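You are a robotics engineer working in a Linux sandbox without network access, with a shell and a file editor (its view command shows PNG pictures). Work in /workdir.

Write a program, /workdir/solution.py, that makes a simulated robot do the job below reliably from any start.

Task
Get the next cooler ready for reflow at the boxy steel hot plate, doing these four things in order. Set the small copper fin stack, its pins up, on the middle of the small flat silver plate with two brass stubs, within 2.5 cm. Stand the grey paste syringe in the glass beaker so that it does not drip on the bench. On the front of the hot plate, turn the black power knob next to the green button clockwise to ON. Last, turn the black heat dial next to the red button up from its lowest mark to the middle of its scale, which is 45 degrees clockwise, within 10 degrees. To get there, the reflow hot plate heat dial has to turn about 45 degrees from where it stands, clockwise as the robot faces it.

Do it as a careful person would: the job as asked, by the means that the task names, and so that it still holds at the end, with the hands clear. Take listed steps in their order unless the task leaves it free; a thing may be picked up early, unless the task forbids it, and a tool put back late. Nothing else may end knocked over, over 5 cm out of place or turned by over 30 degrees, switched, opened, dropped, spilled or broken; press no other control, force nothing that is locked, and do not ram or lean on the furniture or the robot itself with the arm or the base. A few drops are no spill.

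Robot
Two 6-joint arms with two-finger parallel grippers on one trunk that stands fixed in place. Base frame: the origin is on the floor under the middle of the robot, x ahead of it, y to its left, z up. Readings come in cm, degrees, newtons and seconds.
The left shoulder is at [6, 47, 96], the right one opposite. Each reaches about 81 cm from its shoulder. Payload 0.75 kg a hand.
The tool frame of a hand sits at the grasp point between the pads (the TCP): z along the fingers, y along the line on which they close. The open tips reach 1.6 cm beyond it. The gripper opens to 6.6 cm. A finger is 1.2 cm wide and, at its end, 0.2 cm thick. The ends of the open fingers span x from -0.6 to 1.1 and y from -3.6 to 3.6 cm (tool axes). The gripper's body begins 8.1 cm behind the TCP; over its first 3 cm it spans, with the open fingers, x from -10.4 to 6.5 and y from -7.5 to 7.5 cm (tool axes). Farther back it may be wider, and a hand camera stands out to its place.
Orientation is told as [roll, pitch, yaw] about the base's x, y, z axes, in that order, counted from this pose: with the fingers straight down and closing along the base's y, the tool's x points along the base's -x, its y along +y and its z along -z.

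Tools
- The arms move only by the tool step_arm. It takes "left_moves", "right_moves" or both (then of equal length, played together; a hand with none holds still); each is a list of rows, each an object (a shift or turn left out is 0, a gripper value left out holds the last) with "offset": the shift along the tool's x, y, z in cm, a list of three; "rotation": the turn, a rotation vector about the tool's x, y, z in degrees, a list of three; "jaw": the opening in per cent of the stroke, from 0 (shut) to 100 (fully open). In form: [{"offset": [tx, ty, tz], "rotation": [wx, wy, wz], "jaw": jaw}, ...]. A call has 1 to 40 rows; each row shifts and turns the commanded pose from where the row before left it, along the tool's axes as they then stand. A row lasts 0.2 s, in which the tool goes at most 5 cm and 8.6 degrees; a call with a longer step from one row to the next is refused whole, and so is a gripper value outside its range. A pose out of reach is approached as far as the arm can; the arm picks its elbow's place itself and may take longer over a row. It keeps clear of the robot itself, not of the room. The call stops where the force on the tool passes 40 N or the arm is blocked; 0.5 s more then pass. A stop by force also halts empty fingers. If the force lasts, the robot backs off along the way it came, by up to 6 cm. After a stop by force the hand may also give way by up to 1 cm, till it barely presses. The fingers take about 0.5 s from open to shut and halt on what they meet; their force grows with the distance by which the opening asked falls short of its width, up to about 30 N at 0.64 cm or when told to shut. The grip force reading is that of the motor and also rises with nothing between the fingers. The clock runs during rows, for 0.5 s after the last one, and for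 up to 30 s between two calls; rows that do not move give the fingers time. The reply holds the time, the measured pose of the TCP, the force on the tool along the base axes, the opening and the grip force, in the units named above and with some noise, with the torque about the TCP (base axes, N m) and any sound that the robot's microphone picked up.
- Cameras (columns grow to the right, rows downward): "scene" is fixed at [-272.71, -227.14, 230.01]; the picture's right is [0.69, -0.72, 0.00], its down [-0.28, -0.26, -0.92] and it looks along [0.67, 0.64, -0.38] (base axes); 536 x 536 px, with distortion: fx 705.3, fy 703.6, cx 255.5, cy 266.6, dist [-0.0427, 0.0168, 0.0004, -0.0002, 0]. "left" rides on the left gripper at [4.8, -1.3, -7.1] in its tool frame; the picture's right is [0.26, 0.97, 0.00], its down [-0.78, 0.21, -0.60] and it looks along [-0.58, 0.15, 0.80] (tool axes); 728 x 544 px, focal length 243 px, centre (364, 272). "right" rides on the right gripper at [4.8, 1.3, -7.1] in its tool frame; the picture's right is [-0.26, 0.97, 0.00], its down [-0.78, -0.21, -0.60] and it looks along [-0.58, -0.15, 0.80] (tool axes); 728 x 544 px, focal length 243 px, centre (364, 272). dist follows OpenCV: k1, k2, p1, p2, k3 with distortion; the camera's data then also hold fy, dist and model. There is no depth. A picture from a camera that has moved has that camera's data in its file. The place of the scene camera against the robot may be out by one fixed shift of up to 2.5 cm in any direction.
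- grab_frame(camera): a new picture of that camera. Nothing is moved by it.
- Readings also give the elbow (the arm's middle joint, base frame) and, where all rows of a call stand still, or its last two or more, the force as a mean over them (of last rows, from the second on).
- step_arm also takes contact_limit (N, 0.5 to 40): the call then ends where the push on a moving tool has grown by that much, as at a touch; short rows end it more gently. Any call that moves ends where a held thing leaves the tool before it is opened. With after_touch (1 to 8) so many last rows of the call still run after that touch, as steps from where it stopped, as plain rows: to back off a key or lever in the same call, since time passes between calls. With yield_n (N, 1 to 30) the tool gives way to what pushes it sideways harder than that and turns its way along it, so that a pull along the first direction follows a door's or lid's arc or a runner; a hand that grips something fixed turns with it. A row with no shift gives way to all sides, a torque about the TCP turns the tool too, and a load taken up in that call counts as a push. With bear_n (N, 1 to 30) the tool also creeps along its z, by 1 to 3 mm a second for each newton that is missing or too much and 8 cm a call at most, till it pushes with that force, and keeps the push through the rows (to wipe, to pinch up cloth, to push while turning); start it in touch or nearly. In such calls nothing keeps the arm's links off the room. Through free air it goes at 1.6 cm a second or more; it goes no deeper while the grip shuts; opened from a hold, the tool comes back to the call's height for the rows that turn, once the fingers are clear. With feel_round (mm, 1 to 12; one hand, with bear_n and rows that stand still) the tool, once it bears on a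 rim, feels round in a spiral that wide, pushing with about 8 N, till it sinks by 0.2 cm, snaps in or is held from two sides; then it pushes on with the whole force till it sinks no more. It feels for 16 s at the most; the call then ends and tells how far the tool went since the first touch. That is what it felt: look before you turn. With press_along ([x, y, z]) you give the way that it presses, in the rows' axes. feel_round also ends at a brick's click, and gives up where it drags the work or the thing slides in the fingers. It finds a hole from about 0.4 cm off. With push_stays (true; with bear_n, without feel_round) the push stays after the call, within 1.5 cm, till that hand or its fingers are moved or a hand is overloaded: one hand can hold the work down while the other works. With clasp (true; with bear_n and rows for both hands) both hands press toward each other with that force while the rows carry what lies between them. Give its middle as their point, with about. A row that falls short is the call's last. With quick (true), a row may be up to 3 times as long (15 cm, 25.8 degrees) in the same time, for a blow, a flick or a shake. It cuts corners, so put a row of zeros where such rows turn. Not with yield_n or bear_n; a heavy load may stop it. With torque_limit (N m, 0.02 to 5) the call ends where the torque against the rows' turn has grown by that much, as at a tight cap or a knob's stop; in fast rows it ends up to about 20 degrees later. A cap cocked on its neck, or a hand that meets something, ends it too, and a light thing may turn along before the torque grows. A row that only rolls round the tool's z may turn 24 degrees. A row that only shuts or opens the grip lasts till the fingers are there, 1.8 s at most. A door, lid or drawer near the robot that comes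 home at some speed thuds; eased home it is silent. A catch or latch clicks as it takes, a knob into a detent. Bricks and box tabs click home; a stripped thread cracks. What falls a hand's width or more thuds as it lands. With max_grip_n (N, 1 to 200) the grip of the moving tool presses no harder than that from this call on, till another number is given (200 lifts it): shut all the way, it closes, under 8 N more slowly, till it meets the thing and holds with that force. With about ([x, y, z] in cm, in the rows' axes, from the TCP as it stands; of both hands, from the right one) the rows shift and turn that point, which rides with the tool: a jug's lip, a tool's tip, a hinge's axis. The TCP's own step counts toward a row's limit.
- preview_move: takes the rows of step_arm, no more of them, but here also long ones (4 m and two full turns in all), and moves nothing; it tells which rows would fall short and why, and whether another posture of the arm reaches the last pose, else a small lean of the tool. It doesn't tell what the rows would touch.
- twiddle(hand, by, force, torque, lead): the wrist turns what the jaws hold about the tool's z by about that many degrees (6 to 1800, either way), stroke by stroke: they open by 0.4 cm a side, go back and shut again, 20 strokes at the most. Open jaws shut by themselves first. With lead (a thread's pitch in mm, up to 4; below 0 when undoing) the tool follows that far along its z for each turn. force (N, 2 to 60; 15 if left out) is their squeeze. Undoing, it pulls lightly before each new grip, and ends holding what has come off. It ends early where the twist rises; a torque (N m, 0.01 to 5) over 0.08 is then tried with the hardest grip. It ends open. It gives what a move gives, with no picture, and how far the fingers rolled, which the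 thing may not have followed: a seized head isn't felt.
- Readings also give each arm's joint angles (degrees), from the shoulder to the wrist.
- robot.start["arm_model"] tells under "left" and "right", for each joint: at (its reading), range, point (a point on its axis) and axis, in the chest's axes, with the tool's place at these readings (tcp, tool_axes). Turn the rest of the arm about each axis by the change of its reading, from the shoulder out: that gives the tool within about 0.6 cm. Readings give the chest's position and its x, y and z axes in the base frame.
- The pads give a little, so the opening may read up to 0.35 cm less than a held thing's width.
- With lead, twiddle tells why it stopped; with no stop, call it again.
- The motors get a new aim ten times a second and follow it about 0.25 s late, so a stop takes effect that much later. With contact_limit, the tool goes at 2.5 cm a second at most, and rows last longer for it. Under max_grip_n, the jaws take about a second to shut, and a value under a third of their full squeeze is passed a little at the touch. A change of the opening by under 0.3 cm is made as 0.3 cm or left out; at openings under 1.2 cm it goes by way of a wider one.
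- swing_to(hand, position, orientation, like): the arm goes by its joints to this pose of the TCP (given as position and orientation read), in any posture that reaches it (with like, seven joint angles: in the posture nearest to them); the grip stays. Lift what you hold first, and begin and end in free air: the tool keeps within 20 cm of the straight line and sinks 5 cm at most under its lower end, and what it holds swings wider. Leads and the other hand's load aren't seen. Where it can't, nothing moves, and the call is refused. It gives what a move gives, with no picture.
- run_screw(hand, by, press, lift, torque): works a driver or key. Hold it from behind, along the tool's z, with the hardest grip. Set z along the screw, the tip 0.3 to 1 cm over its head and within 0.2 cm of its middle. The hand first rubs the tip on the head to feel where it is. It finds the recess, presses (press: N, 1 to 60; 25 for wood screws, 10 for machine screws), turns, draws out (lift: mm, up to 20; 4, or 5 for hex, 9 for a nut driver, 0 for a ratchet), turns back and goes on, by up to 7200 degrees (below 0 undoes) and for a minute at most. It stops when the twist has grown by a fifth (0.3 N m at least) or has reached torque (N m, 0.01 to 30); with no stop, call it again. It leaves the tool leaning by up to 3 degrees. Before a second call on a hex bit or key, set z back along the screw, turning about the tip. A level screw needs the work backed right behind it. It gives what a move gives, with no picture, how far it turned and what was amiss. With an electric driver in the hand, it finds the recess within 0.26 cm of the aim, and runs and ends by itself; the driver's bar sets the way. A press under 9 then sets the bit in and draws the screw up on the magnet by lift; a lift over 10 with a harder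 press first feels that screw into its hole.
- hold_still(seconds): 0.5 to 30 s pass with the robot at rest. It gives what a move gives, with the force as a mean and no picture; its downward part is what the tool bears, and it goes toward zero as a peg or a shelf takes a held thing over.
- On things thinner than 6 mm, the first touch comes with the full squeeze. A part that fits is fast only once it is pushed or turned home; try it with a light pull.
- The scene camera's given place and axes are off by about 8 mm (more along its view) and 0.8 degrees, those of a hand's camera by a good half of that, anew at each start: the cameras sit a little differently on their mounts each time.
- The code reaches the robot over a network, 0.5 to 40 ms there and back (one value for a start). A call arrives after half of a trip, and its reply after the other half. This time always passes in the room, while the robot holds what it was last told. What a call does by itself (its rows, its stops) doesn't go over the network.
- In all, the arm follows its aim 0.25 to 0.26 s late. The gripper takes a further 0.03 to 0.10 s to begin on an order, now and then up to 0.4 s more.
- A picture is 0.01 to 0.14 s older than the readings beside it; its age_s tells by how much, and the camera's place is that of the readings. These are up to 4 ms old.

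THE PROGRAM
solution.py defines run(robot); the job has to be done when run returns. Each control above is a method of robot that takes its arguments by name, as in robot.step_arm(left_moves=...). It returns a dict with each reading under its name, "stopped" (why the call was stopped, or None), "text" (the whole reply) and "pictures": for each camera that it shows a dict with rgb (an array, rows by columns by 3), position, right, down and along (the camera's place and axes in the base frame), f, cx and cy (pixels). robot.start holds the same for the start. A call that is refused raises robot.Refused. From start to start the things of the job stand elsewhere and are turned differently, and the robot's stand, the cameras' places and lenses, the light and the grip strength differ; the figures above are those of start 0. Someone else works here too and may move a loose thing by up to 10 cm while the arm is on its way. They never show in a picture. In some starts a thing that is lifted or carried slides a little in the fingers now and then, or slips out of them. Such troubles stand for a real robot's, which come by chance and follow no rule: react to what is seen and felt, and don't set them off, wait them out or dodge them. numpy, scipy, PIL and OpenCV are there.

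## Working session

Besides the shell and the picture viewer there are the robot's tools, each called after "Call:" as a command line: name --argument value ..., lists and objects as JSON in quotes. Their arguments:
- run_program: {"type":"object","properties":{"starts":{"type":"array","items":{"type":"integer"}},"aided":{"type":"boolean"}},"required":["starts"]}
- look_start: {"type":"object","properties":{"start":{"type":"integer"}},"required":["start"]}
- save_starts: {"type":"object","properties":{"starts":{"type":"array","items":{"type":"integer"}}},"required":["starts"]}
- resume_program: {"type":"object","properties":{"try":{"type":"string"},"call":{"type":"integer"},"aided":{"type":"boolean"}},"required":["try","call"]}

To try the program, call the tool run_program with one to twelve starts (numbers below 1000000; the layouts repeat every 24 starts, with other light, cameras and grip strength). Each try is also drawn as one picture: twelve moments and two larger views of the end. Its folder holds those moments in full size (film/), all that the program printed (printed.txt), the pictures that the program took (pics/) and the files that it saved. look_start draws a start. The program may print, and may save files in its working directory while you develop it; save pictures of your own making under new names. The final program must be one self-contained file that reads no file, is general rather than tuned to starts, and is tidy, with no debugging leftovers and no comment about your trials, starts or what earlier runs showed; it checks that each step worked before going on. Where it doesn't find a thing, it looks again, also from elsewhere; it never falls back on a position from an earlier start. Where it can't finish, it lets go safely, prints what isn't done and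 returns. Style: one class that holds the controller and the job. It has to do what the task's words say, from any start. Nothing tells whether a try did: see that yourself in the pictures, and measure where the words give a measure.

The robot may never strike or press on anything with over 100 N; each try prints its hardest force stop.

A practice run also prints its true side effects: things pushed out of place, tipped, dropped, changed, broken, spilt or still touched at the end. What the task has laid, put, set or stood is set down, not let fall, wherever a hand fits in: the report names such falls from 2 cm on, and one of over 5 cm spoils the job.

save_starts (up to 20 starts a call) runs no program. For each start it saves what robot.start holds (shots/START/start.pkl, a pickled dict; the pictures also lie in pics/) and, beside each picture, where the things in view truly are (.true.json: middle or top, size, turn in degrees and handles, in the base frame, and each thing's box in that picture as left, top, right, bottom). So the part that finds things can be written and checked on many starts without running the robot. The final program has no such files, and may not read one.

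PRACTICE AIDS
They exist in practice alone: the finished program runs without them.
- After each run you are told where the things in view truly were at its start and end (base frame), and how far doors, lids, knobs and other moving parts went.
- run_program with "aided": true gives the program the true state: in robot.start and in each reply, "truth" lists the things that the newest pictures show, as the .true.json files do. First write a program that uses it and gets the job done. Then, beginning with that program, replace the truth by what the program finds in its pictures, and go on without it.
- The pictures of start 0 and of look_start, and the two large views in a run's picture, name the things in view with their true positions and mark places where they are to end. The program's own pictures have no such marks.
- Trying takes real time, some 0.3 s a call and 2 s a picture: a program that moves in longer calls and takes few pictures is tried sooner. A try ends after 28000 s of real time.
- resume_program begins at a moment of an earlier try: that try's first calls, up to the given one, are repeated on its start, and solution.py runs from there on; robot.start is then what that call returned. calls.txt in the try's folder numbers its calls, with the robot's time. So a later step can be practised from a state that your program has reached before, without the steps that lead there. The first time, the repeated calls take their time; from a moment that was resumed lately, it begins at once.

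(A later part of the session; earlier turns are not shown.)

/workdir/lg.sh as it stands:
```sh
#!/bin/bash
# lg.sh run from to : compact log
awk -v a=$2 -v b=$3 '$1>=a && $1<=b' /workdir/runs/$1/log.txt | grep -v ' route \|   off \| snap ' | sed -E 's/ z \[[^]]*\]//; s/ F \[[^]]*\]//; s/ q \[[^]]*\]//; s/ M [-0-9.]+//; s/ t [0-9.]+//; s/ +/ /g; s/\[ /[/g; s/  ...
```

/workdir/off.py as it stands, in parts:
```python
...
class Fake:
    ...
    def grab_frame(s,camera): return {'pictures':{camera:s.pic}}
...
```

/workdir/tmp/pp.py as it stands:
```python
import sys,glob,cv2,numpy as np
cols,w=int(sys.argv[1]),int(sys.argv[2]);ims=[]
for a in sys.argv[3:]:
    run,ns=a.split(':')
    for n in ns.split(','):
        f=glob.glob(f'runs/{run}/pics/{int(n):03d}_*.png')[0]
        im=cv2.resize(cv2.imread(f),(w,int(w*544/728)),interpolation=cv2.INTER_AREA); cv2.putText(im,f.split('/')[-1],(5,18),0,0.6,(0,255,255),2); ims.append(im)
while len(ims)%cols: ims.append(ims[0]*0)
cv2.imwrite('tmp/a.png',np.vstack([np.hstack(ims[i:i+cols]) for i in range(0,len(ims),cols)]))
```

View /workdir/tmp/a.png

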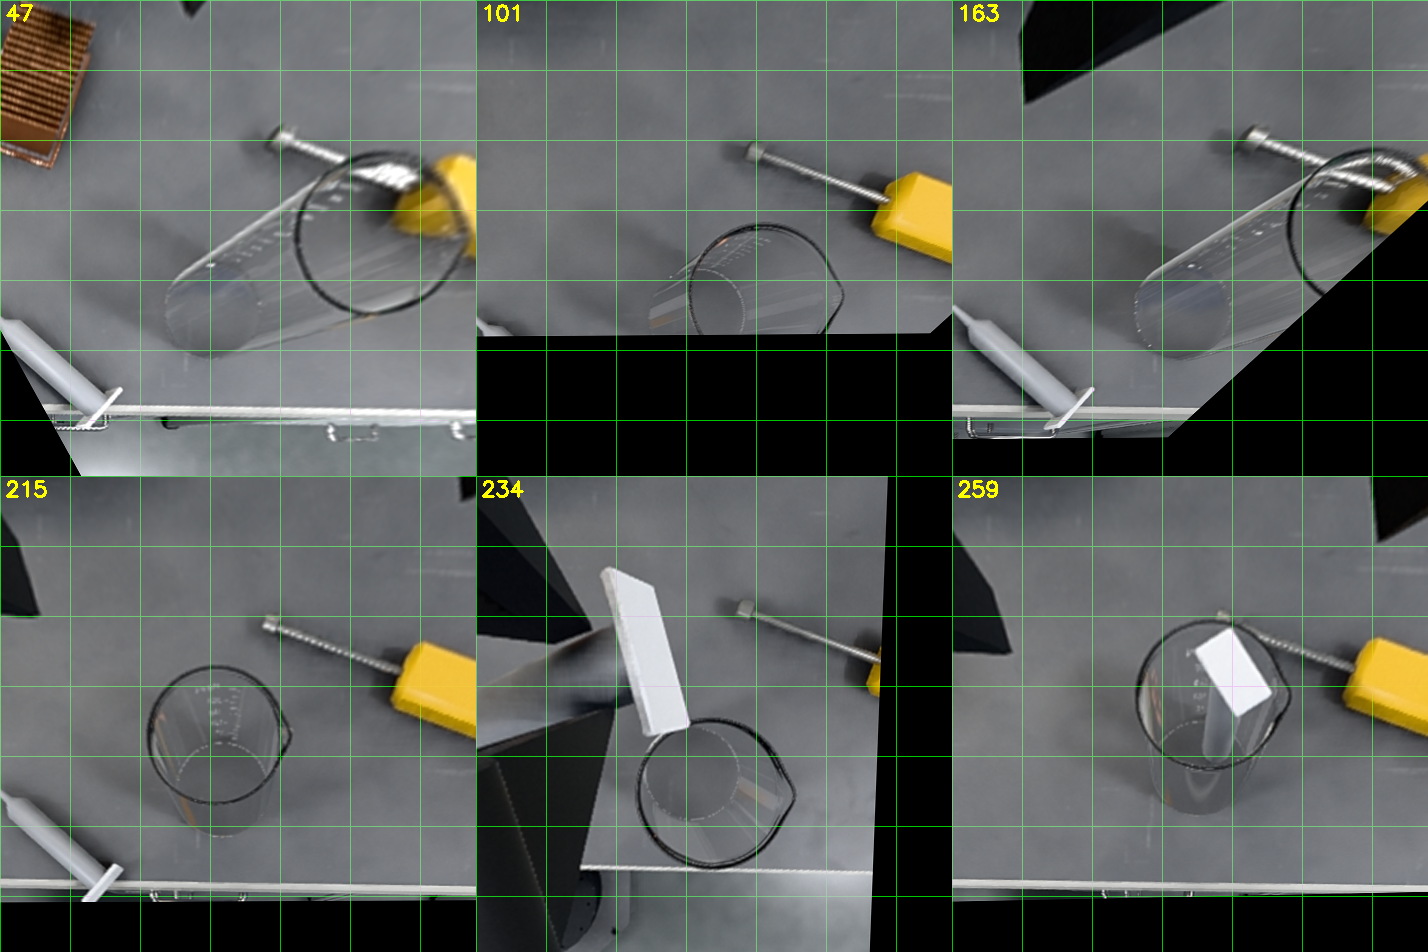

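```bash
cd /workdir; grep -n grab_frame runs/036_start137/calls.txt | cut -d: -f2 | awk '{printf "%s(%s) ",$1,$2}'; echo; sed -n 196,232p runs/036_start137/calls.txt | tr '\n' ';'; python3 tmp/pp.py 2 728 036_start137:234,239; grep -n "def find_hold" -A42 src/d_find.py
```

```text
5(6.9) 8(11.2) 11(15.0) 14(18.8) 17(21.7) 20(25.0) 24(35.4) 27(39.2) 30(43.1) 33(47.8) 36(50.6) 39(62.2) 43(72.8) 46(78.3) 50(108.3) 70(134.9) 73(141.0) 76(152.4) 79(160.8) 82(167.8) 85(178.0) 107(206.3) 111(219.3) 115(236.0) 137(263.1) 141(276.1) 144(284.4) 160(305.9) 163(316.6) 180(338.8) 184(352.3) 187(362.1) 202(384.3) 206(394.3) 225(417.3) 228(423.3) 231(434.1) 255(460.0) 258(467.1) 276(487.8) 279(497.6) 297(520.1) 
196 375.3 s step_arm;197 376.0 s step_arm;198 377.0 s step_arm;199 377.7 s step_arm;200 383.5 s step_arm;201 384.2 s step_arm;202 384.3 s grab_frame;203 392.8 s step_arm;204 393.5 s step_arm;205 394.3 s step_arm;206 394.3 s grab_frame;207 396.5 s step_arm;208 397.2 s step_arm;209 398.0 s step_arm;210 398.9 s step_arm;211 399.9 s step_arm;212 400.8 s step_arm;213 401.8 s step_arm;214 402.7 s step_arm;215 403.5 s step_arm;216 404.2 s step_arm;217 405.8 s step_arm;218 406.8 s step_arm;219 407.7 s step_arm;220 408.6 s step_arm;221 409.6 s step_arm;222 411.1 s step_arm;223 416.5 s step_arm;224 417.2 s step_arm;225 417.3 s grab_frame;226 422.5 s step_arm;227 423.3 s step_arm;228 423.3 s grab_frame;229 433.3 s step_arm;230 434.0 s step_arm;231 434.1 s grab_frame;232 437.1 s step_arm;109:    def find_hold(self, hand, views, hold):
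110-        """The tool's pose on the held syringe by the edges of its barrel, or None if it has not slid from this hold."""
111-        slides = grid(np.arange(-0.6, 2.1, 0.2), np.arange(-30, 16, 3), np.arange(-0.15, 0.16, 0.03),
112-                      np.arange(-2.0, 2.1, 0.5))
113-        depth, pitch, aside, yaw = slides.T
114-        pads, lens, free = TIPS @ shift(z=-0.8), self.lens(hand), self.free_pixels(hand, with_load=False)
115-        poses = pads @ shift(0.0, aside, depth) @ turn(Y, pitch) @ turn(Z, yaw) @ inv(hold @ pads)
116-        axes = carry(poses, grid(np.linspace(-3.0, 2.8, 20), [0.0], [0.0]))
117-        across = np.cross(poses[:, :3, X], lens[:3, 3] - poses[:, :3, 3])[:, None]
118-        scores = -0.1 * ((slides / [1.0, 15.0, 0.18, 2.4]) ** 2).sum(axis=1)
119-        for side, view in product((across, -across), views):
120-            inner, outer = (self.project(hand, lens, axes + size * side / norm(side, axis=2, keepdims=True))
121-                            for size in (BARREL - 0.03, BARREL + 0.03))
122-            contrast = (sample(view.grey, inner) - sample(view.grey, outer)) * (sample(free, outer) > 0.99)
123-            contrast = np.minimum(abs(contrast.reshape(len(poses), -1, 4).mean(axis=2)), 0.2)
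124-            scores += np.log1p(contrast / 0.03).mean(axis=1) / len(views)
125-        unmoved = scores[(abs(depth) < 0.5) & (abs(pitch) < 5)].max()
126-        self.last_slide = slides[scores.argmax()], scores.max(), unmoved
127-        return inv(poses[scores.argmax()]) if scores.max() > unmoved + 0.3 else None
128-
129-    def find_pointer(self, name, view):
130-        """The angle of a knob in a view from the front, or None. Also corrects the place of its pivot."""
131-        def pose_of(values):
132-            return blade(KNOBS[name] + camera[:3, :2] @ values[:2], values[2])
133-
134-        camera = self.camera(view)
135-        sight = KNOBS[name] - camera[:3, 3]
136-        self.last_pointer = ()
137-        if sight[X] < 0.5 * norm(sight):
138-            return None
139-        skirt, _ = self.fit(SKIRT, [view], pose_of, np.zeros(3), [0.5, 0.5, 1.0], (8, 5, 3))
140-        tries = skirt + grid((-0.12, 0.0, 0.12), (-0.12, 0.0, 0.12), np.arange(-9, 100, 3))
141-        poses, line = np.array([pose_of(trial) for trial in tries]), grid([-2.47], [0.0], np.linspace(0.4, 1.4, 6))
142-        left, middle, right = (self.shade(view, carry(poses, line + [0.0, y, 0.0])) for y in (-0.28, 0.0, 0.28))
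143-        contrast = np.quantile(middle - np.maximum(left, right), 0.3, axis=1)
144-        values, share = self.fit(POINTER, [view], pose_of, tries[contrast.argmax()], [0.3, 0.3, 6.0], (3, 2, 2))
145-        self.last_pointer = contrast.max(), share, values, skirt[:2]
146-        if contrast.max() < 0.25 or share < 0.35 or norm(values[:2] - skirt[:2]) > 0.4:
147-            return None
148-        self.pivots[name] = pose_of((values + skirt) / 2)[:3, 3]
149-        return values[2]
150-
```

View /workdir/tmp/a.png

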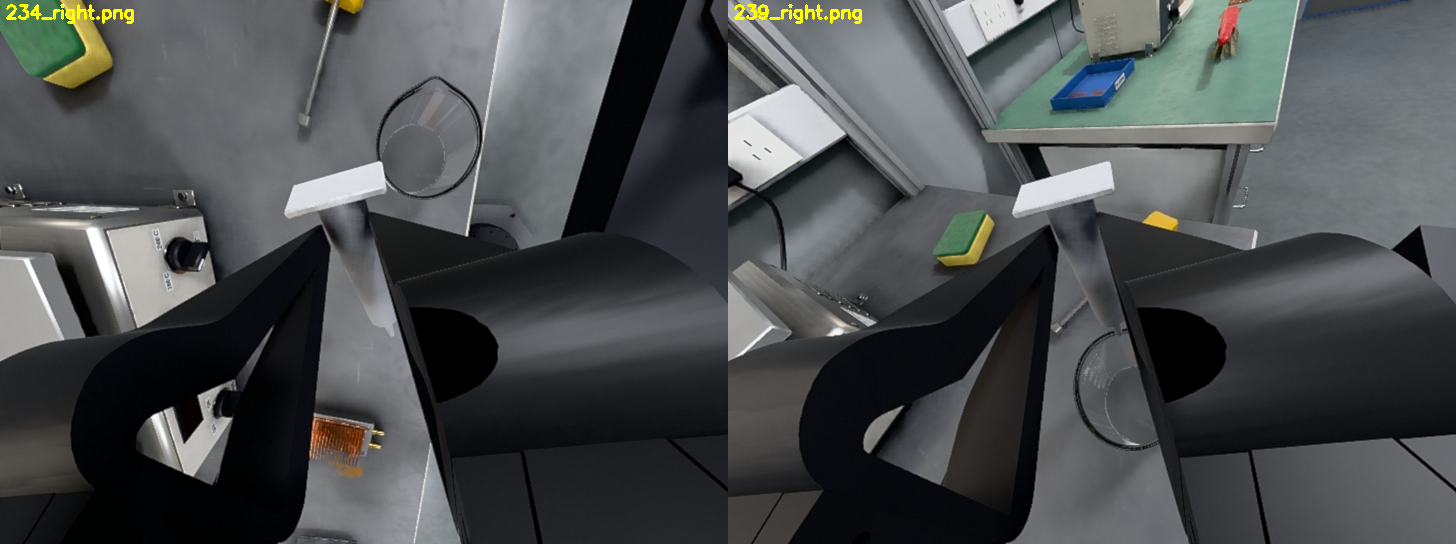

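```bash
cd /workdir; cat > tmp/sol_peek.py <<'E'
def run(robot):
    s=robot.start
    print([s[k] for k in('clock','right_position','right_orientation','right_grip_width','right_ft_force')])
    r=robot.grab_frame(camera='right')
    for t in r.get('truth') or []:
        if t['name'] in('paste syringe','glass beaker'): print(t['name'],t['centre'],t.get('yaw'),t.get('tilt'))
E
cp tmp/sol_peek.py solution.py
```

```text
(no output)
```

Call:
resume_program --try "036_start137" --call 216 --aided true

```text
start 137: the program ran to its end; ended at 404 s after 1 calls; force stops 0; side effects: syringe is still touched; picture: runs/038_start137/film.png
truly, at the start (base frame, cm): pasted fin stack middle [54.5, -17.6, 86.1], turned 162.0 degrees; dull cold plate middle [46.9, 8.5, 85.7], turned 173.0 degrees; paste syringe middle [36.4, -18.6, 85.9], turned 49.0 degrees; glass beaker middle [40.0, -30.8, 89.7], turned 90.0 degrees; force stand middle [-143.1, -22.8, 97.5], turned -90.0 degrees; reflow hot plate power switch middle [61.8, -0.2, 89.8], turned to 0.0 degrees (shut 0.0, open 90.0); reflow hot plate heat dial middle [61.8, -20.8, 91.0], turned to 0.0 degrees (shut 0.0, open 90.0); new filter cartridge middle [50.0, 47.0, 87.0], turned -87.0 degrees; reflow hot plate stop button middle [62.3, -13.4, 89.8], slid to -0.0 (shut 0.0, open 0.4); fume extractor filter door middle [68.2, 44.5, 100.6], turned to 0.0 degrees (shut 0.0, open 110.0); reflow hot plate start button middle [62.3, -7.8, 89.8], slid to -0.0 (shut 0.0, open 0.4); contact thermometer middle [47.5, -43.2, 86.2], turned 70.0 degrees
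truly, at the end (base frame, cm): pasted fin stack middle [47.9, 8.4, 87.5], turned 172.0 degrees; dull cold plate middle [46.9, 8.5, 85.7], turned 173.0 degrees; paste syringe middle [41.4, -32.9, 92.5], turned -62.0 degrees; glass beaker middle [41.4, -32.6, 89.7], turned 88.0 degrees; force stand middle [-143.1, -22.8, 97.5], turned -90.0 degrees; reflow hot plate heat dial middle [61.8, -20.8, 91.0], turned to 0.0 degrees (shut 0.0, open 90.0); contact thermometer middle [47.5, -43.2, 86.2], turned 70.0 degrees; soldering bench solder drawer middle [53.7, -27.4, 63.8], slid to 0.0 (shut 0.0, open 38.4); new filter cartridge middle [50.0, 47.0, 87.0], turned -87.0 degrees; sponge middle [75.0, -42.0, 86.6]; fume extractor filter door middle [68.2, 44.5, 100.6], turned to 0.0 degrees (shut 0.0, open 110.0)
truly, parts that move: reflow hot plate power switch turns from 0 (shut) to 90 (open) degrees: 0 at the start, 0 to 0 on the way, 0 at the end; reflow hot plate heat dial turns from 0 (shut) to 90 (open) degrees: 0 at the start, 0 to 0 on the way, 0 at the end; reflow hot plate stop button slides from 0 (shut) to 4 (open) mm: -0 at the start, -0 to -0 on the way, -0 at the end; fume extractor filter door turns from 0 (shut) to 110 (open) degrees: 0 at the start, 0 to 0 on the way, 0 at the end; reflow hot plate start button slides from 0 (shut) to 4 (open) mm: -0 at the start, -0 to -0 on the way, -0 at the end; soldering bench solder drawer slides from 0 (shut) to 384 (open) mm: 0 at the start, 0 to 0 on the way, 0 at the end; soldering bench fins drawer slides from 0 (shut) to 384 (open) mm: 0 at the start, 0 to 0 on the way, 0 at the end; fume extractor power switch turns from 0 (shut) to 90 (open) degrees: 0 at the start, 0 to 0 on the way, 0 at the end
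[404.2, [40.4, -30.53, 96.47], [-3.1, 73.9, 118.2], 1.69, [1.3, 1.4, 5.1]]
paste syringe [41.4, -32.9, 92.5] -62.0 96
glass beaker [41.4, -32.6, 89.7] 88.0 0
```

Call:
resume_program --try "036_start137" --call 206 --aided true

```text
start 137: the program ran to its end; ended at 394 s after 1 calls; force stops 0; side effects: syringe is still touched; picture: runs/039_start137/film.png
truly, at the start (base frame, cm): pasted fin stack middle [54.5, -17.6, 86.1], turned 162.0 degrees; dull cold plate middle [46.9, 8.5, 85.7], turned 173.0 degrees; paste syringe middle [36.4, -18.6, 85.9], turned 49.0 degrees; glass beaker middle [40.0, -30.8, 89.7], turned 90.0 degrees; force stand middle [-143.1, -22.8, 97.5], turned -90.0 degrees; reflow hot plate power switch middle [61.8, -0.2, 89.8], turned to 0.0 degrees (shut 0.0, open 90.0); reflow hot plate heat dial middle [61.8, -20.8, 91.0], turned to 0.0 degrees (shut 0.0, open 90.0); new filter cartridge middle [50.0, 47.0, 87.0], turned -87.0 degrees; reflow hot plate stop button middle [62.3, -13.4, 89.8], slid to -0.0 (shut 0.0, open 0.4); fume extractor filter door middle [68.2, 44.5, 100.6], turned to 0.0 degrees (shut 0.0, open 110.0); reflow hot plate start button middle [62.3, -7.8, 89.8], slid to -0.0 (shut 0.0, open 0.4); contact thermometer middle [47.5, -43.2, 86.2], turned 70.0 degrees
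truly, at the end (base frame, cm): pasted fin stack middle [47.9, 8.4, 87.5], turned 172.0 degrees; dull cold plate middle [46.9, 8.5, 85.7], turned 173.0 degrees; paste syringe middle [41.6, -33.5, 101.3], turned 127.0 degrees; glass beaker middle [40.0, -30.8, 89.7], turned 90.0 degrees; force stand middle [-143.1, -22.8, 97.5], turned -90.0 degrees; reflow hot plate power switch middle [61.8, -0.2, 89.8], turned to 0.0 degrees (shut 0.0, open 90.0); contact thermometer middle [47.5, -43.2, 86.2], turned 70.0 degrees; new filter cartridge middle [50.0, 47.0, 87.0], turned -87.0 degrees; sponge middle [75.0, -42.0, 86.6]; soldering bench solder drawer middle [53.7, -27.4, 63.8], slid to 0.0 (shut 0.0, open 38.4); fume extractor filter door middle [68.2, 44.5, 100.6], turned to 0.0 degrees (shut 0.0, open 110.0)
truly, parts that move: reflow hot plate power switch turns from 0 (shut) to 90 (open) degrees: 0 at the start, 0 to 0 on the way, 0 at the end; reflow hot plate heat dial turns from 0 (shut) to 90 (open) degrees: 0 at the start, 0 to 0 on the way, 0 at the end; reflow hot plate stop button slides from 0 (shut) to 4 (open) mm: -0 at the start, -0 to -0 on the way, -0 at the end; fume extractor filter door turns from 0 (shut) to 110 (open) degrees: 0 at the start, 0 to 0 on the way, 0 at the end; reflow hot plate start button slides from 0 (shut) to 4 (open) mm: -0 at the start, -0 to -0 on the way, -0 at the end; soldering bench solder drawer slides from 0 (shut) to 384 (open) mm: 0 at the start, 0 to 0 on the way, 0 at the end; soldering bench fins drawer slides from 0 (shut) to 384 (open) mm: 0 at the start, 0 to 0 on the way, 0 at the end; fume extractor power switch turns from 0 (shut) to 90 (open) degrees: 0 at the start, 0 to 0 on the way, 0 at the end
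[394.3, [40.98, -31.75, 105.47], [-3.6, 73.9, 117.5], 1.71, [1.9, 0.0, 4.7]]
paste syringe [41.6, -33.5, 101.3] 127.0 83
glass beaker [40.0, -30.8, 89.7] 90.0 0
```

```bash
cd /workdir; cp tmp/final_v3.py solution.py; cat off.py | cut -c1-240; cat src/c_calib.py; ./lg.sh 037_start137 160 182 210
```

```text
import sys,pickle,time,glob; sys.path.insert(0,'/workdir')
SRC=''.join(open(f).read() for f in sorted(glob.glob('/workdir/src/*.py')))
exec(SRC)
class Fake:
    def __init__(s,start): s.start=start
    def grab_frame(s,camera): return {'pictures':{camera:s.pic}}
def feed(j,l):
    j.robot.pic=l['pic'];j.reading.update(l['read']);return j.snap(l['h'])
def draw(j,v,things,reach=2):
    im=(255*(np.clip(v.colour[:,:,::-1],0,255)/255)**.8).astype('u1')
    for parts,pose in things:
        m=j.trace(v,parts,pose,reach)
        for p,r in zip(j.project(v.hand,inv(pose)@j.camera(v),m[:,:3]),m): 
            if 0<=p[0]<727 and 0<=p[1]<543: im[int(round(p[1])),int(round(p[0]))]=(0,255,0) if r[7]>.06 and abs(r[6])<1.2 else (0,0,255)
    return np.ascontiguousarray(im[::-1,::-1])
np.set_printoptions(linewidth=200,suppress=True,precision=2)
NAMES={STACK:'pasted fin stack',PLATE:'dull cold plate',SYRINGE:'paste syringe',BEAKER:'glass beaker'}
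def load(run,ns=None,final=True):
    D=pickle.load(open(glob.glob(f'/workdir/runs/{run}/pics.pkl')[0],'rb'));j=Job.__new__(Job)
    j.__dict__.update(robot=Fake(None),reading={},views=[],mount=D['mount'],optics=D['optics'],errors=D['errors'],stand=D['stand'],held={h:None for h in SIDE},places={},sought=set(),finger_marks={},flange=None,slack=0.,hands=list(SIDE),stra
    for l in D['pics']:
        if ns is not None and l['n'] not in ns: continue
        l['pic']['rgb']=cv2.imdecode(l['jpg'],1);j.held[l['h']]=l['load'];v=feed(j,l);v.n=l['n'];v.truth=l['truth'];v.places={k:np.r_[p,0,0][:6] for k,p in l['places'].items()};V[v.n]=v;j.held[l['h']]=None
    return j,V
def true(v,name):
    t=v.truth.get(NAMES[name]);k=v.truth.get('reflow hot plate power switch')
    c=np.array(t['centre'])-np.array(k['pivot'])+[0,9.8,4.8]
    if name==PLATE: c[:2]-=.9*np.array([np.cos(np.radians(t['yaw'])),np.sin(np.radians(t['yaw']))])
    return np.r_[c[:2],t['yaw']]
def tile(ims,cols,out='/workdir/tmp/a.png',scale=1.):
    ims=list(ims)
    while len(ims)%cols: ims.append(ims[0]*0)
    cv2.imwrite(out,cv2.resize(np.vstack([np.hstack(ims[i:i+cols]) for i in range(0,len(ims),cols)]),None,fx=scale,fy=scale,interpolation=cv2.INTER_AREA))
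def label(im,t): cv2.putText(im,str(t),(5,22),0,.7,(0,255,255),2);return im

class Trouble(Exception):
    """A step of the job cannot be finished."""


class Slip(Exception):
    """What a hand carried has left its fingers."""


class Job:
    def __init__(self, robot):
        self.robot = robot
        self.reading = dict(robot.start)
        self.views = []
        self.optics = {hand: robot.start["pictures"][hand] for hand in SIDE}
        self.mount = {hand: inv(self.read_pose(hand)) @ self.read_camera(self.optics[hand]) for hand in SIDE}
        self.hands = []
        self.errors = {hand: np.zeros(12) for hand in SIDE}
        self.finger_marks = {}
        self.stand = np.zeros(4)
        self.strain = {hand: np.zeros(6) for hand in SIDE}
        self.held = {hand: None for hand in SIDE}
        self.taken = None
        self.places = {}
        self.sought = set()
        self.pivots = dict(KNOBS)
        self.flange = None
        self.slack = 4.0

    # Readings

    def read_pose(self, hand):
        roll, pitch, yaw = self.reading[f"{hand}_orientation"]
        return shift(*self.reading[f"{hand}_position"]) @ turn(Z, yaw) @ turn(Y, pitch) @ turn(X, roll) @ DOWN

    @staticmethod
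    def read_camera(picture):
        pose = shift(*picture["position"])
        pose[:3, :3] = np.column_stack([picture["right"], picture["down"], picture["along"]])
        return pose

    def joints(self, hand):
        return joints_for(hand, self.read_pose(hand))

    def width(self, hand):
        return self.reading[f"{hand}_grip_width"]

    @property
    def bench(self):
        x, y, z, yaw = self.stand
        return lying(x, y, yaw, z)

    def tool(self, hand, joints=None):
        """Where the tool truly is in the bench frame at these joint readings, or at the present ones."""
        joints = self.joints(hand) if joints is None else joints
        return inv(self.bench) @ links(hand, joints + self.errors[hand][:6])[1]

    def aim_for(self, hand, pose):
        """The joint readings at which the tool truly has this pose."""
        return joints_for(hand, self.bench @ pose) - self.errors[hand][:6]

    def follow(self, hand, poses):
        """The same for a series of poses from the present one on, with no joint going the long way round."""
        return list(np.unwrap([self.joints(hand), *self.aim_for(hand, np.array(poses))], period=360.0, axis=0)[1:])

    def lens(self, hand):
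        return self.mount[hand] @ screw(self.errors[hand][6:])

    def camera(self, view):
        return self.tool(view.hand, view.joints) @ self.lens(view.hand)

    def project(self, hand, camera, points):
        """The pixels at which a hand's camera sees points; its pose is given in their frame."""
        local, optics = carry(inv(camera), points), self.optics[hand]
        return local[..., :2] / np.maximum(local[..., 2:], 0.3) * optics["f"] + [optics["cx"] - 0.5, optics["cy"] - 0.5]

    def pixels(self, view, points):
        return self.project(view.hand, self.camera(view), points)

    def shade(self, view, points):
        return sample(view.grey, self.pixels(view, points))

    # Pictures and calibration

    def snap(self, hand):
        """A new view, with channels for brightness, for copper and for the thin dark lines of glass."""
        picture = self.robot.grab_frame(camera=hand)["pictures"][hand]
        colour = cv2.GaussianBlur(np.asarray(picture["rgb"], np.float32), (0, 0), 0.7)
        view = SimpleNamespace(hand=hand, joints=self.joints(hand), marks=np.zeros((0, 6)), free=self.free_pixels(hand),
                               colour=colour.astype(np.uint8), grey=np.log(colour.mean(axis=2) + 25.0))
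        samples = colour[::4, ::4][view.free[::4, ::4] > 0]
        tint = np.median(samples / (samples.mean(axis=1, keepdims=True) + 1.0), axis=0)
        red, green, blue = np.moveaxis(colour / tint, 2, 0)
        warmth = np.minimum(red - (green + blue) / 2, 3 * (red - green) - 1.5 * excess(green - blue))
        view.copper = np.clip(warmth / (red + 30.0), 0.0, 0.25) * 2
        view.lines = np.minimum(cv2.morphologyEx(view.grey, cv2.MORPH_BLACKHAT, np.ones((9, 9), np.uint8)), 0.35)
        self.views.append(view)
        return view

    def forget_pictures(self):
        """Keeps of the views so far only what the calibration needs."""
        self.views = [SimpleNamespace(hand=view.hand, joints=view.joints, marks=view.marks) for view in self.views]

    def free_pixels(self, hand, with_load=True):
        """The mask of the pixels that the fingers and their load leave free."""
        hidden = np.zeros(np.shape(self.optics[hand]["rgb"])[:2], np.uint8)
        load = [self.held[hand]] if with_load and self.held[hand] is not None else []
        for points in fingers(FINGER, self.width(hand)) + fingers(KNUCKLE, self.width(hand)) + load:
            cv2.fillConvexPoly(hidden, cv2.convexHull(self.project(hand, self.lens(hand), points).astype(np.int32)), 1)
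        return 1.0 - cv2.dilate(hidden, np.ones((9, 9), np.uint8)).astype(np.float32)

    def find_buttons(self, view):
        """The pixels of the green and the red button and the bench origin that they imply, or None."""
        red, green, blue = np.moveaxis(view.colour, 2, 0) + 0.5
        camera, optics = self.bench @ self.camera(view), self.optics[view.hand]
        blobs = []
        for own, other, purity in ((green, red, 0.2), (red, green, 0.5)):
            tinted = own - np.maximum(other, blue) > purity * (own + 25)
            _, _, stats, centres = cv2.connectedComponentsWithStats(tinted.astype(np.uint8))
            blobs.append([(centre, area) for centre, (_, _, w, h, area) in zip(centres[1:], stats[1:])
                          if area > 25 and area > 0.55 * w * h and max(w, h) < 2.2 * min(w, h)])
        best, least = None, 1.0
        for pair in product(*blobs):
            pixels, areas = (np.array(values) for values in zip(*pair))
            rays = np.c_[(pixels - [optics["cx"], optics["cy"]]) / optics["f"], np.ones(2)] @ camera[:3, :3].T
            depths = np.linalg.lstsq((rays * [[1], [-1]]).T, GREEN - RED, rcond=None)[0]
            depth = depths.mean()
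            if not 10 < depth < 80:
                continue
            sizes = np.sqrt(areas * 4 / np.pi / norm(rays, axis=1)) * depth / optics["f"] / BUTTON_WIDTH
            misfit = norm(depths[0] * rays[0] - depths[1] * rays[1] - GREEN + RED) / 1.5
            misfit += abs(np.log(sizes / 0.85)).max()
            if misfit < least:
                best, least = (pixels, camera[:3, 3] + depth * rays[0] - GREEN), misfit
        return best

    def mark_fingers(self, hand):
        """Fits the camera's place on the hand to the outline of the open fingers."""
        views = [view for view in self.views if view.hand == hand]
        image = np.clip(np.max([view.grey for view in views], axis=0), np.log(60), np.log(150))
        shares = np.linspace(0.12, 0.88, 8)[:, None]
        points, normals = [], []
        for corners in fingers(FINGER_EDGE, self.width(hand)):
            pixels = self.project(hand, self.mount[hand], corners)
            for i in range(3):
                normal = (pixels[i + 1] - pixels[i])[::-1] * [-1, 1]
                points += list(corners[i] + shares * (corners[i + 1] - corners[i]))
                normals += [normal / norm(normal) * np.sign(normal @ (pixels[i] - pixels.mean(axis=0)))] * len(shares)
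        points, normals = np.array(points), np.array(normals)
        tries = grid(*[np.arange(-1.5, 1.6, 0.2)] * 3)
        pixels = self.project(hand, self.mount[hand] @ shift(*tries.T), points)
        contrast = np.clip(sample(image, pixels + 4 * normals) - sample(image, pixels - 4 * normals), -0.4, 0.4)
        self.errors[hand][6:9] = tries[np.argmax(contrast.sum(axis=1) - 0.1 * (tries ** 2).sum(axis=1))]
        for reach in (10, 6, 4, 3):
            pixels = self.project(hand, self.lens(hand), points)
            offset, strength = seek_edge(image, np.ones_like(image), pixels, normals, reach, -1)
            self.finger_marks[hand] = np.c_[points, normals, (pixels * normals).sum(axis=1) + offset][strength > 0.06]
            self.adjust(reach / 3)
        for view in views:
            view.free = self.free_pixels(hand)

    def trace(self, view, parts, pose, reach):
        """Seeks the outline of a thing in a view.

        Gives for each outline point a mark (the point in the thing's frame, the edge's normal
        in the picture and its level along that normal), how far off the edge lay, and its strength.
        """
        camera = inv(pose) @ self.camera(view)
        shapes = [(piece, self.project(view.hand, camera, piece.points).astype(np.float32)) for piece in parts
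                  if carry(inv(camera), piece.points)[:, Z].min() > 1.0]
        found = [np.zeros((0, 8))]
        for piece, pixels in shapes:
            ring = cv2.convexHull(pixels, returnPoints=False).ravel()
            starts, ends = pixels[ring], pixels[np.roll(ring, -1)]
            lengths = norm(ends - starts, axis=1)
            run = np.r_[0, np.cumsum(lengths)]
            count = int(np.clip(run[-1] / 4, 8, 70))
            marks = (np.arange(count) + 0.5) * run[-1] / count
            edge = np.searchsorted(run, marks) - 1
            share = ((marks - run[edge]) / lengths[edge])[:, None]
            points = piece.points[ring[edge]] * (1 - share) + piece.points[np.roll(ring, -1)[edge]] * share
            normals = (ends - starts)[edge, ::-1] * [1, -1] / lengths[edge, None]
            spots = self.project(view.hand, camera, points)
            zoom = np.maximum(piece.grain * self.optics[view.hand]["f"] / carry(inv(camera), points)[:, Z:], 1.0)
            image = getattr(view, piece.channel)
            offset, strength = seek_edge(image, view.free, spots, normals * zoom, reach, piece.inside)
            outer = np.ones(count, bool)
            for other, corners in shapes:
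                if other is not piece and other.inside == piece.inside:
                    hull = cv2.convexHull(corners)
                    outer &= [cv2.pointPolygonTest(hull, tuple(spot), True) < -1.0 for spot in spots]
            marks = np.c_[points, normals / zoom, (spots * normals / zoom).sum(axis=1) + offset, offset, strength]
            found.append(marks[outer])
        return np.vstack(found)

    def misses(self, hand, cameras, marks):
        """By how many pixels the points of some marks miss their edges."""
        pixels = self.project(hand, cameras, marks[:, None, :3])[:, 0]
        return (pixels * marks[:, 3:5]).sum(axis=1) - marks[:, 5]

    def adjust(self, scale):
        """Fits the joint offsets, the camera mounts and the bench frame to all marks."""
        groups = []
        for hand in SIDE:
            views = [view for view in self.views if view.hand == hand]
            if views:
                groups.append((hand, np.array([view.joints for view in views]),
                               np.repeat(np.arange(len(views)), [len(view.marks) for view in views]),
                               np.vstack([view.marks for view in views])))
        before = self.stand.copy()

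        def residuals(values):
            self.errors, self.stand = {"left": values[:12], "right": values[12:24]}, values[24:]
            errors = []
            for hand, joints, owners, marks in groups:
                errors.append(self.misses(hand, (self.tool(hand, joints) @ self.lens(hand))[owners], marks))
                if hand in self.finger_marks:
                    errors.append(self.misses(hand, self.lens(hand), self.finger_marks[hand]))
            return np.r_[soften(np.concatenate(errors) / scale), values[:24] / np.tile(ARM_DOUBT, 2),
                         (values[24:27] - before[:3]) / 30.0, values[27] / 5.0]

        residuals(least_squares(residuals, np.r_[self.errors["left"], self.errors["right"], self.stand],
                                method="lm", x_scale=1.0, ftol=1e-4, max_nfev=600).x)

    def align(self, views, reaches):
        """Refines the calibration with the edges of the hot plate in these views."""
        for reach in reaches:
            for view in views:
                marks = self.trace(view, HOT_PLATE, np.eye(4), reach)
                view.marks = marks[marks[:, 7] > 0.06, :6]
            self.adjust(max(reach / 4, 0.6))

    def calibrate(self):
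        """Calibrates on the buttons first, and then on the hot plate's edges."""
        sightings = [(view, self.find_buttons(view)) for view in self.views]
        sightings = [(view, found) for view, found in sightings if found]
        self.stand[:3] = np.median([found[1] for _, found in sightings], axis=0)
        for hand in self.hands:
            self.mark_fingers(hand)
        for view, (pixels, _) in sightings:
            marks = np.c_[np.repeat([GREEN, RED], 2, axis=0), np.tile(np.eye(2), (2, 1)), pixels.ravel()]
            view.marks = np.tile(marks, (4, 1))
        for scale in (20.0, 5.0, 2.0):
            self.adjust(scale)
        self.align(self.views, (10, 7, 5, 3, 2))

160 right 1 p [-28.83 -10.83 4.24] w 1.69 21.6 S [-26.5 -8.6 3.3 50. 12.] inhand [0.05 -0.08 -0.13]
161 right 2 p [-28.87 -10.86 5.51] w 1.69 21.2 S [-26.5 -8.6 4.6 50. 12.] inhand [0.01 -0.11 -0.15]
162 right 18 p [-19.07 -15.18 20.33] w 1.69 21.1 S [-19.8 -12.7 18.3 106. 19.] inhand [0.17 0.07 -0.01]
163 right 1 p [-18.95 -15.31 20.41] w 1.69 21.0 S [-19.7 -12.8 18.4 106. 19.] inhand [0.14 0.08 -0.04]
164 find beaker [164] [-23.03 -20.44 -9.64 0. 0. 0.] true [-22.9 -20.8 90.] [0.92, 0.1, 0.11, 0.15, 0.18, 1.09]
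165 right 20 p [-22.19 -21.77 20.38] w 1.69 21.4 S [-22.1 -22. 16.8 121. 72.] inhand [-0.07 0.05 0.19]
166 right 1 p [-22.19 -21.77 20.31] w 1.69 21.4 S [-22.1 -22. 16.8 121. 72.] inhand [-0.01 0.04 0.17]
167 hold [0.4 3. 0.1 -1.] 0.1 0.1
168 right 2 p [-22.16 -21.7 19.17] w 1.69 21.7 S [-22. -21.9 15.7 120. 72.] inhand [0.03 -0.03 0.17]
169 right 2 p [-22.49 -21.28 18.01] w 1.69 21.1 S [-22.4 -21.5 14.5 121. 73.] inhand [-0.02 0.03 0.14]
170 right 1 p [-22.56 -21.35 16.76] w 1.69 21.1 S [-22.4 -21.5 13.2 121. 73.] inhand [-0.07 -0.05 0.15]
171 right 1 p [-22.49 -21.22 15.7] w 1.69 21.4 S [-22.3 -21.5 12. 120. 75.] inhand [-0.17 -0.01 0.31]
172 right 2 p [-22.56 -20.98 14.42] w 1.69 21.3 S [-22.4 -21.3 10.7 121. 75.] inhand [-0.18 0.01 0.33]
173 right 1 p [-22.8 -20.85 13.4] w 1.69 20.4 S [-22.6 -21.1 9.7 120. 74.] inhand [-0.17 -0.04 0.29]
174 right 2 p [-22.98 -20.71 12.08] w 1.69 20.8 S [-22.8 -21. 8.3 121. 75.] inhand [-0.25 -0.01 0.32]
175 right 1 p [-23.1 -20.51 11.06] w 1.69 21.2 S [-22.9 -20.8 7.3 121. 75.] inhand [-0.23 -0.03 0.32]
176 right 2 p [-23.09 -20.5 10.99] w 4.0 0.1 S [-22.5 -21.2 5.7 123. 70.]
177 right 2 p [-23.73 -19.32 11.54] w 4.0 0.0 S [-22.5 -21.2 5.7 123. 70.]
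178 right 2 p [-24.5 -18.07 12.81] w 4.0 0.1 S [-22.5 -21.2 5.7 123. 70.]
179 right 2 p [-25.18 -16.73 13.98] w 4.0 0.0 S [-22.5 -21.2 5.7 123. 70.]
180 right 2 p [-25.83 -15.55 14.76] w 4.0 0.1 S [-22.5 -21.2 5.7 123. 70.]
181 right 2 p [-25.84 -15.54 14.77] w 6.6 0.0 S [-22.5 -21.2 5.7 123. 70.]
182 right 19 p [-26.06 -20.91 22.89] w 6.6 0.0 S [-22.5 -21.2 5.7 123. 70.]
```

```bash
cd /workdir; sed -n 1,108p src/d_find.py; grep -n "def joints_for" -A32 src/a_head.py; grep -n "def syringe_grasps" -A26 src/b_model.py
```

```text
    # Finding the loose things

    def overhead(self, views, channel, level):
        """A map of one channel at a level above the bench, against its background; unseen cells are NaN."""
        layers = []
        for view in views:
            pixels = self.pixels(view, MAP + [0, 0, level])
            layer = np.where(sample(view.free, pixels) > 0.99, sample(getattr(view, channel), pixels), np.nan)
            if np.isfinite(layer).any():
                layers.append(layer - np.nanmedian(layer))
        layers = np.sort(layers + [np.full(MAP.shape[:2], np.nan)], axis=0)
        counts = np.isfinite(layers).sum(axis=0)[None]
        middles = np.concatenate([np.maximum(counts - 1, 0) // 2, counts // 2])
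        return np.take_along_axis(layers, middles, 0).mean(axis=0)

    def spot(self, name, views, height, within):
        """The likeliest few places (x, y, yaw) of a thing, within some distance of its last place."""
        thing = THINGS[name]
        chart = self.overhead(views, thing.parts[0].channel, thing.level + height)
        spectrum = fft.rfft2(np.clip(np.nan_to_num(chart), -0.1, 0.45).astype(np.float32))
        yaws, scores = np.arange(0.0, thing.period, 10.0), []
        for yaw in yaws:
            means = []
            for points in thing.patches:
                kernel = np.zeros(chart.shape, np.float32)
                np.add.at(kernel, tuple(np.rint(-turn(Z, yaw)[:2, :2] @ points.T / CELL).astype(int)), 1 / len(points))
                means.append(fft.irfft2(spectrum * fft.rfft2(kernel)))
            scores.append(means[0] - (np.max(means[1:], axis=0) + np.mean(means[1:], axis=0)) / 2)
        scores = np.array(scores)
        scores[:, OFF_LIMITS] = -1.0
        if name in self.places:
            scores[:, norm(MAP[..., :2] - self.places[name][:2], axis=-1) > within] = -1.0
        places = []
        for _ in range(5):
            k, i, j = np.unravel_index(scores.argmax(), scores.shape)
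            places.append(np.array([MAP_X[i], MAP_Y[j], yaws[k]]))
            near = np.hypot(MAP[..., X] - MAP_X[i], MAP[..., Y] - MAP_Y[j]) < 3.0
            scores[(abs(wrap(yaws - yaws[k], thing.period)) < 55)[:, None, None] & near] = -1.0
        return places

    def fit(self, parts, views, pose_of, values, doubt, reaches=(9, 6, 4, 2)):
        """Fits the values that pose a thing to its edges; also gives the share of its outline that was met."""
        def misses(trial):
            return np.concatenate([self.misses(view.hand, inv(pose_of(trial)) @ camera, found)
                                   for camera, view, found in zip(cameras, views, strong)])

        def residuals(trial):
            return np.r_[soften(misses(trial) / max(reach / 3, 1.0)), (trial - values) / doubt]

        cameras = [self.camera(view) for view in views]
        for reach in reaches:
            marks = [self.trace(view, parts, pose_of(values), reach) for view in views]
            strong = [found[found[:, 7] > 0.04] for found in marks]
            values = least_squares(residuals, values.copy(), method="lm", x_scale=1.0, ftol=1e-3).x
        seen = sum((found[:, 7] >= 0).sum() for found in marks)
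        return values, (abs(misses(values)) < 1.5).sum() / max(seen, 0.75 * max(map(len, marks)), 20)

    def level(self, name, place):
        """The height of what a thing rests on at some place."""
        if name != STACK or PLATE not in self.places:
            return 0.0
        x, y, _ = carry(inv(lying(*self.places[PLATE])), [[*place[:2], 0.0]])[0]
        return PLATE_HEIGHT if abs(x) < 5.0 and abs(y) < 3.5 else 0.0

    def matches(self, name, views, within):
        """Places of a thing, each with the share of its outline met. In doubt, it lies flat, and where it was."""
        def tried(start, doubt=(1.0, 1.0, 10.0)):
            free, fixed = np.split(start, [len(doubt)])
            place, share = self.fit(thing.parts, views, lambda values: lying(*values, *fixed), free, doubt)
            return share, np.r_[place, fixed]

        thing = THINGS[name]
        starts = [[np.r_[place, level, 0.0, 0.0] for place in self.spot(name, views, level, within)]
                  for level in ((0.0, PLATE_HEIGHT) if name == STACK else (0.0,))]
        fits = [tried(start) for start in np.vstack(starts) if self.level(name, start) == start[3]]
        if name in GRASPS and name in self.places and len(views) > 1:
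            askew = [tried(best, (1.0, 1.0, 10.0, 1.0, 8.0, 8.0)) for best, *_ in starts]
            fits += [(share - 0.15, place) for share, place in askew if place[3] > 0.3]
        if name in self.places:
            share, place = tried(self.places[name])
            if name == PLATE and STACK in self.places and self.places[STACK][3] > 0:
                share /= UNCOVERED
            fits.append((share + 0.15 * (share > thing.proof), place))
        return fits

    def find(self, name, views, within):
        """The place of a thing in these views, or None. A syringe that has fallen may stand on its nozzle."""
        fits = self.matches(name, views, within)
        if name == SYRINGE and name in self.places and len(views) > 1:
            fits += [(share - 0.2, upright(*place[:2], 0.0)) for share, place in self.matches(FLANGE, views, within)]
        self.last_fits = fits
        share, place = max(fits, key=lambda result: result[0])
        return place if share > THINGS[name].proof else None

    def find_flange(self, views):
        """Where the syringe's white flange stands over the beaker's rim in all these views, or None."""
        azimuth, aside = grid(np.arange(0, 360, 10), np.arange(1.0, 3.3, 0.4)).T
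        spots = lying(*self.places[BEAKER][:2], azimuth) @ shift(aside, 0.0, FLANGE_HEIGHT)
        middle, ring = (carry(spots, disc(Z, 0.0, size)) for size in (0.55, 2.2))
        contrasts = []
        for view in views:
            contrast = np.quantile(self.shade(view, middle), 0.25, axis=1) - np.median(self.shade(view, ring), axis=1)
            seen = sample(view.free, self.pixels(view, middle)).min(axis=1) > 0.99
            contrasts.append(np.where(seen, contrast, np.nan))
        contrast = np.nan_to_num(np.min(contrasts, axis=0))
        self.last_contrast = contrast.max()
        return spots[contrast.argmax(), :3, 3] if contrast.max() > 0.25 else None

128:def joints_for(hand, pose):
129-    """The joint angles for a tool pose in the base frame; past its reach the arm is straight."""
130-    x, y, z = np.moveaxis(pose[..., :3, 3] - HAND * pose[..., :3, Z] - SHOULDER[hand], -1, 0)
131-    upper, crook = np.hypot(UPPER_ARM, ELBOW_SET), arc(ELBOW_SET, UPPER_ARM)
132-    cosine = (x * x + y * y + z * z - upper ** 2 - FOREARM ** 2) / (2 * upper * FOREARM)
133-    bend = np.arccos(np.clip(cosine, -1, 1))
134-    lean = arc(np.hypot(x, y), z) - arc(FOREARM * np.sin(bend), upper + FOREARM * np.cos(bend)) - crook
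135-    elbow, sign = np.degrees(bend) + crook, -SIDE[hand]
136-    rest = turn(Y, -lean - elbow) @ turn(Z, -arc(y, x)) @ pose
137-    return np.stack([sign * arc(y, x), lean, elbow, sign * arc(rest[..., 1, 2], rest[..., 0, 2]),
138-                     np.degrees(np.arccos(np.clip(rest[..., 2, 2], -1, 1))),
139-                     sign * arc(rest[..., 2, 1], -rest[..., 2, 0])], axis=-1)
140-
141-
142-HOME = {hand: joints_for(hand, shift(28.0, SHOULDER[hand][Y], 117.0) @ DOWN) for hand in SIDE}
143-
151:def syringe_grasps():
152-    """Grasps across the barrel, best just below the flange. Each is a hold that leans about the barrel's axis."""
153-    flip, slant, spare, lean = grid((1, -1), np.arange(-20, 41, 10), (0.0, 1.2, 3.2, 5.2), SYRINGE_LEANS).T
154-    along = np.minimum(-4.15 + spare + 1.6 * np.tan(np.radians(excess(slant + 19))), 2.2)
155-    holds = shift(along) @ pointing(90 + 90 * flip, -flip * slant) @ inv(TIPS)
156-    leaning = turn(X, lean) @ holds
157-    tips = carry(leaning, np.vstack(fingers(FINGER, THINGS[SYRINGE].jaw)))
158-    depths = shift(z=(tips[..., Z].min(axis=1) + BARREL) / -leaning[:, Z, Z])
159-    return SimpleNamespace(poses=shift(z=BARREL) @ leaning @ depths, holds=holds @ depths, near_flange=spare < 2.0,
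160-                           costs=(slant / 40) ** 2 + (lean / 16) ** 2 + np.minimum(spare, 1.0))
161-
162-
163-GRASPS = {STACK: stack_grasps(), SYRINGE: syringe_grasps()}
164-KNOB_JAW = 4.0
165-
166-
167-def knob_holds():
168-    """Holds on the pointer's half of a knob's blade, in the blade's frame, and what each costs for being askew."""
169-    skew, tilt, roll = grid(np.arange(-30, 31, 7.5), (15, 20, 25, 30, 40, 50, 60, 70, 80), (0, 180)).T
170-    depth = 0.5 + 0.5 * np.cos(np.radians(tilt))
171-    holds = shift(-1.8, 0.0, 0.8) @ pointing(skew, tilt, roll) @ inv(TIPS) @ shift(z=depth)
172-    front = carry(holds, np.vstack(fingers(FINGER[:4], 0.6 * KNOB_JAW)))[..., X].max(axis=1)
173-    return shift(np.minimum(-1.3 - front, 0.0)) @ holds, (skew / 15) ** 2 + ((tilt - 65) / 35) ** 2 + roll / 180
174-
175-
176-KNOB_HOLDS, KNOB_HOLD_COSTS = knob_holds()
177-
```

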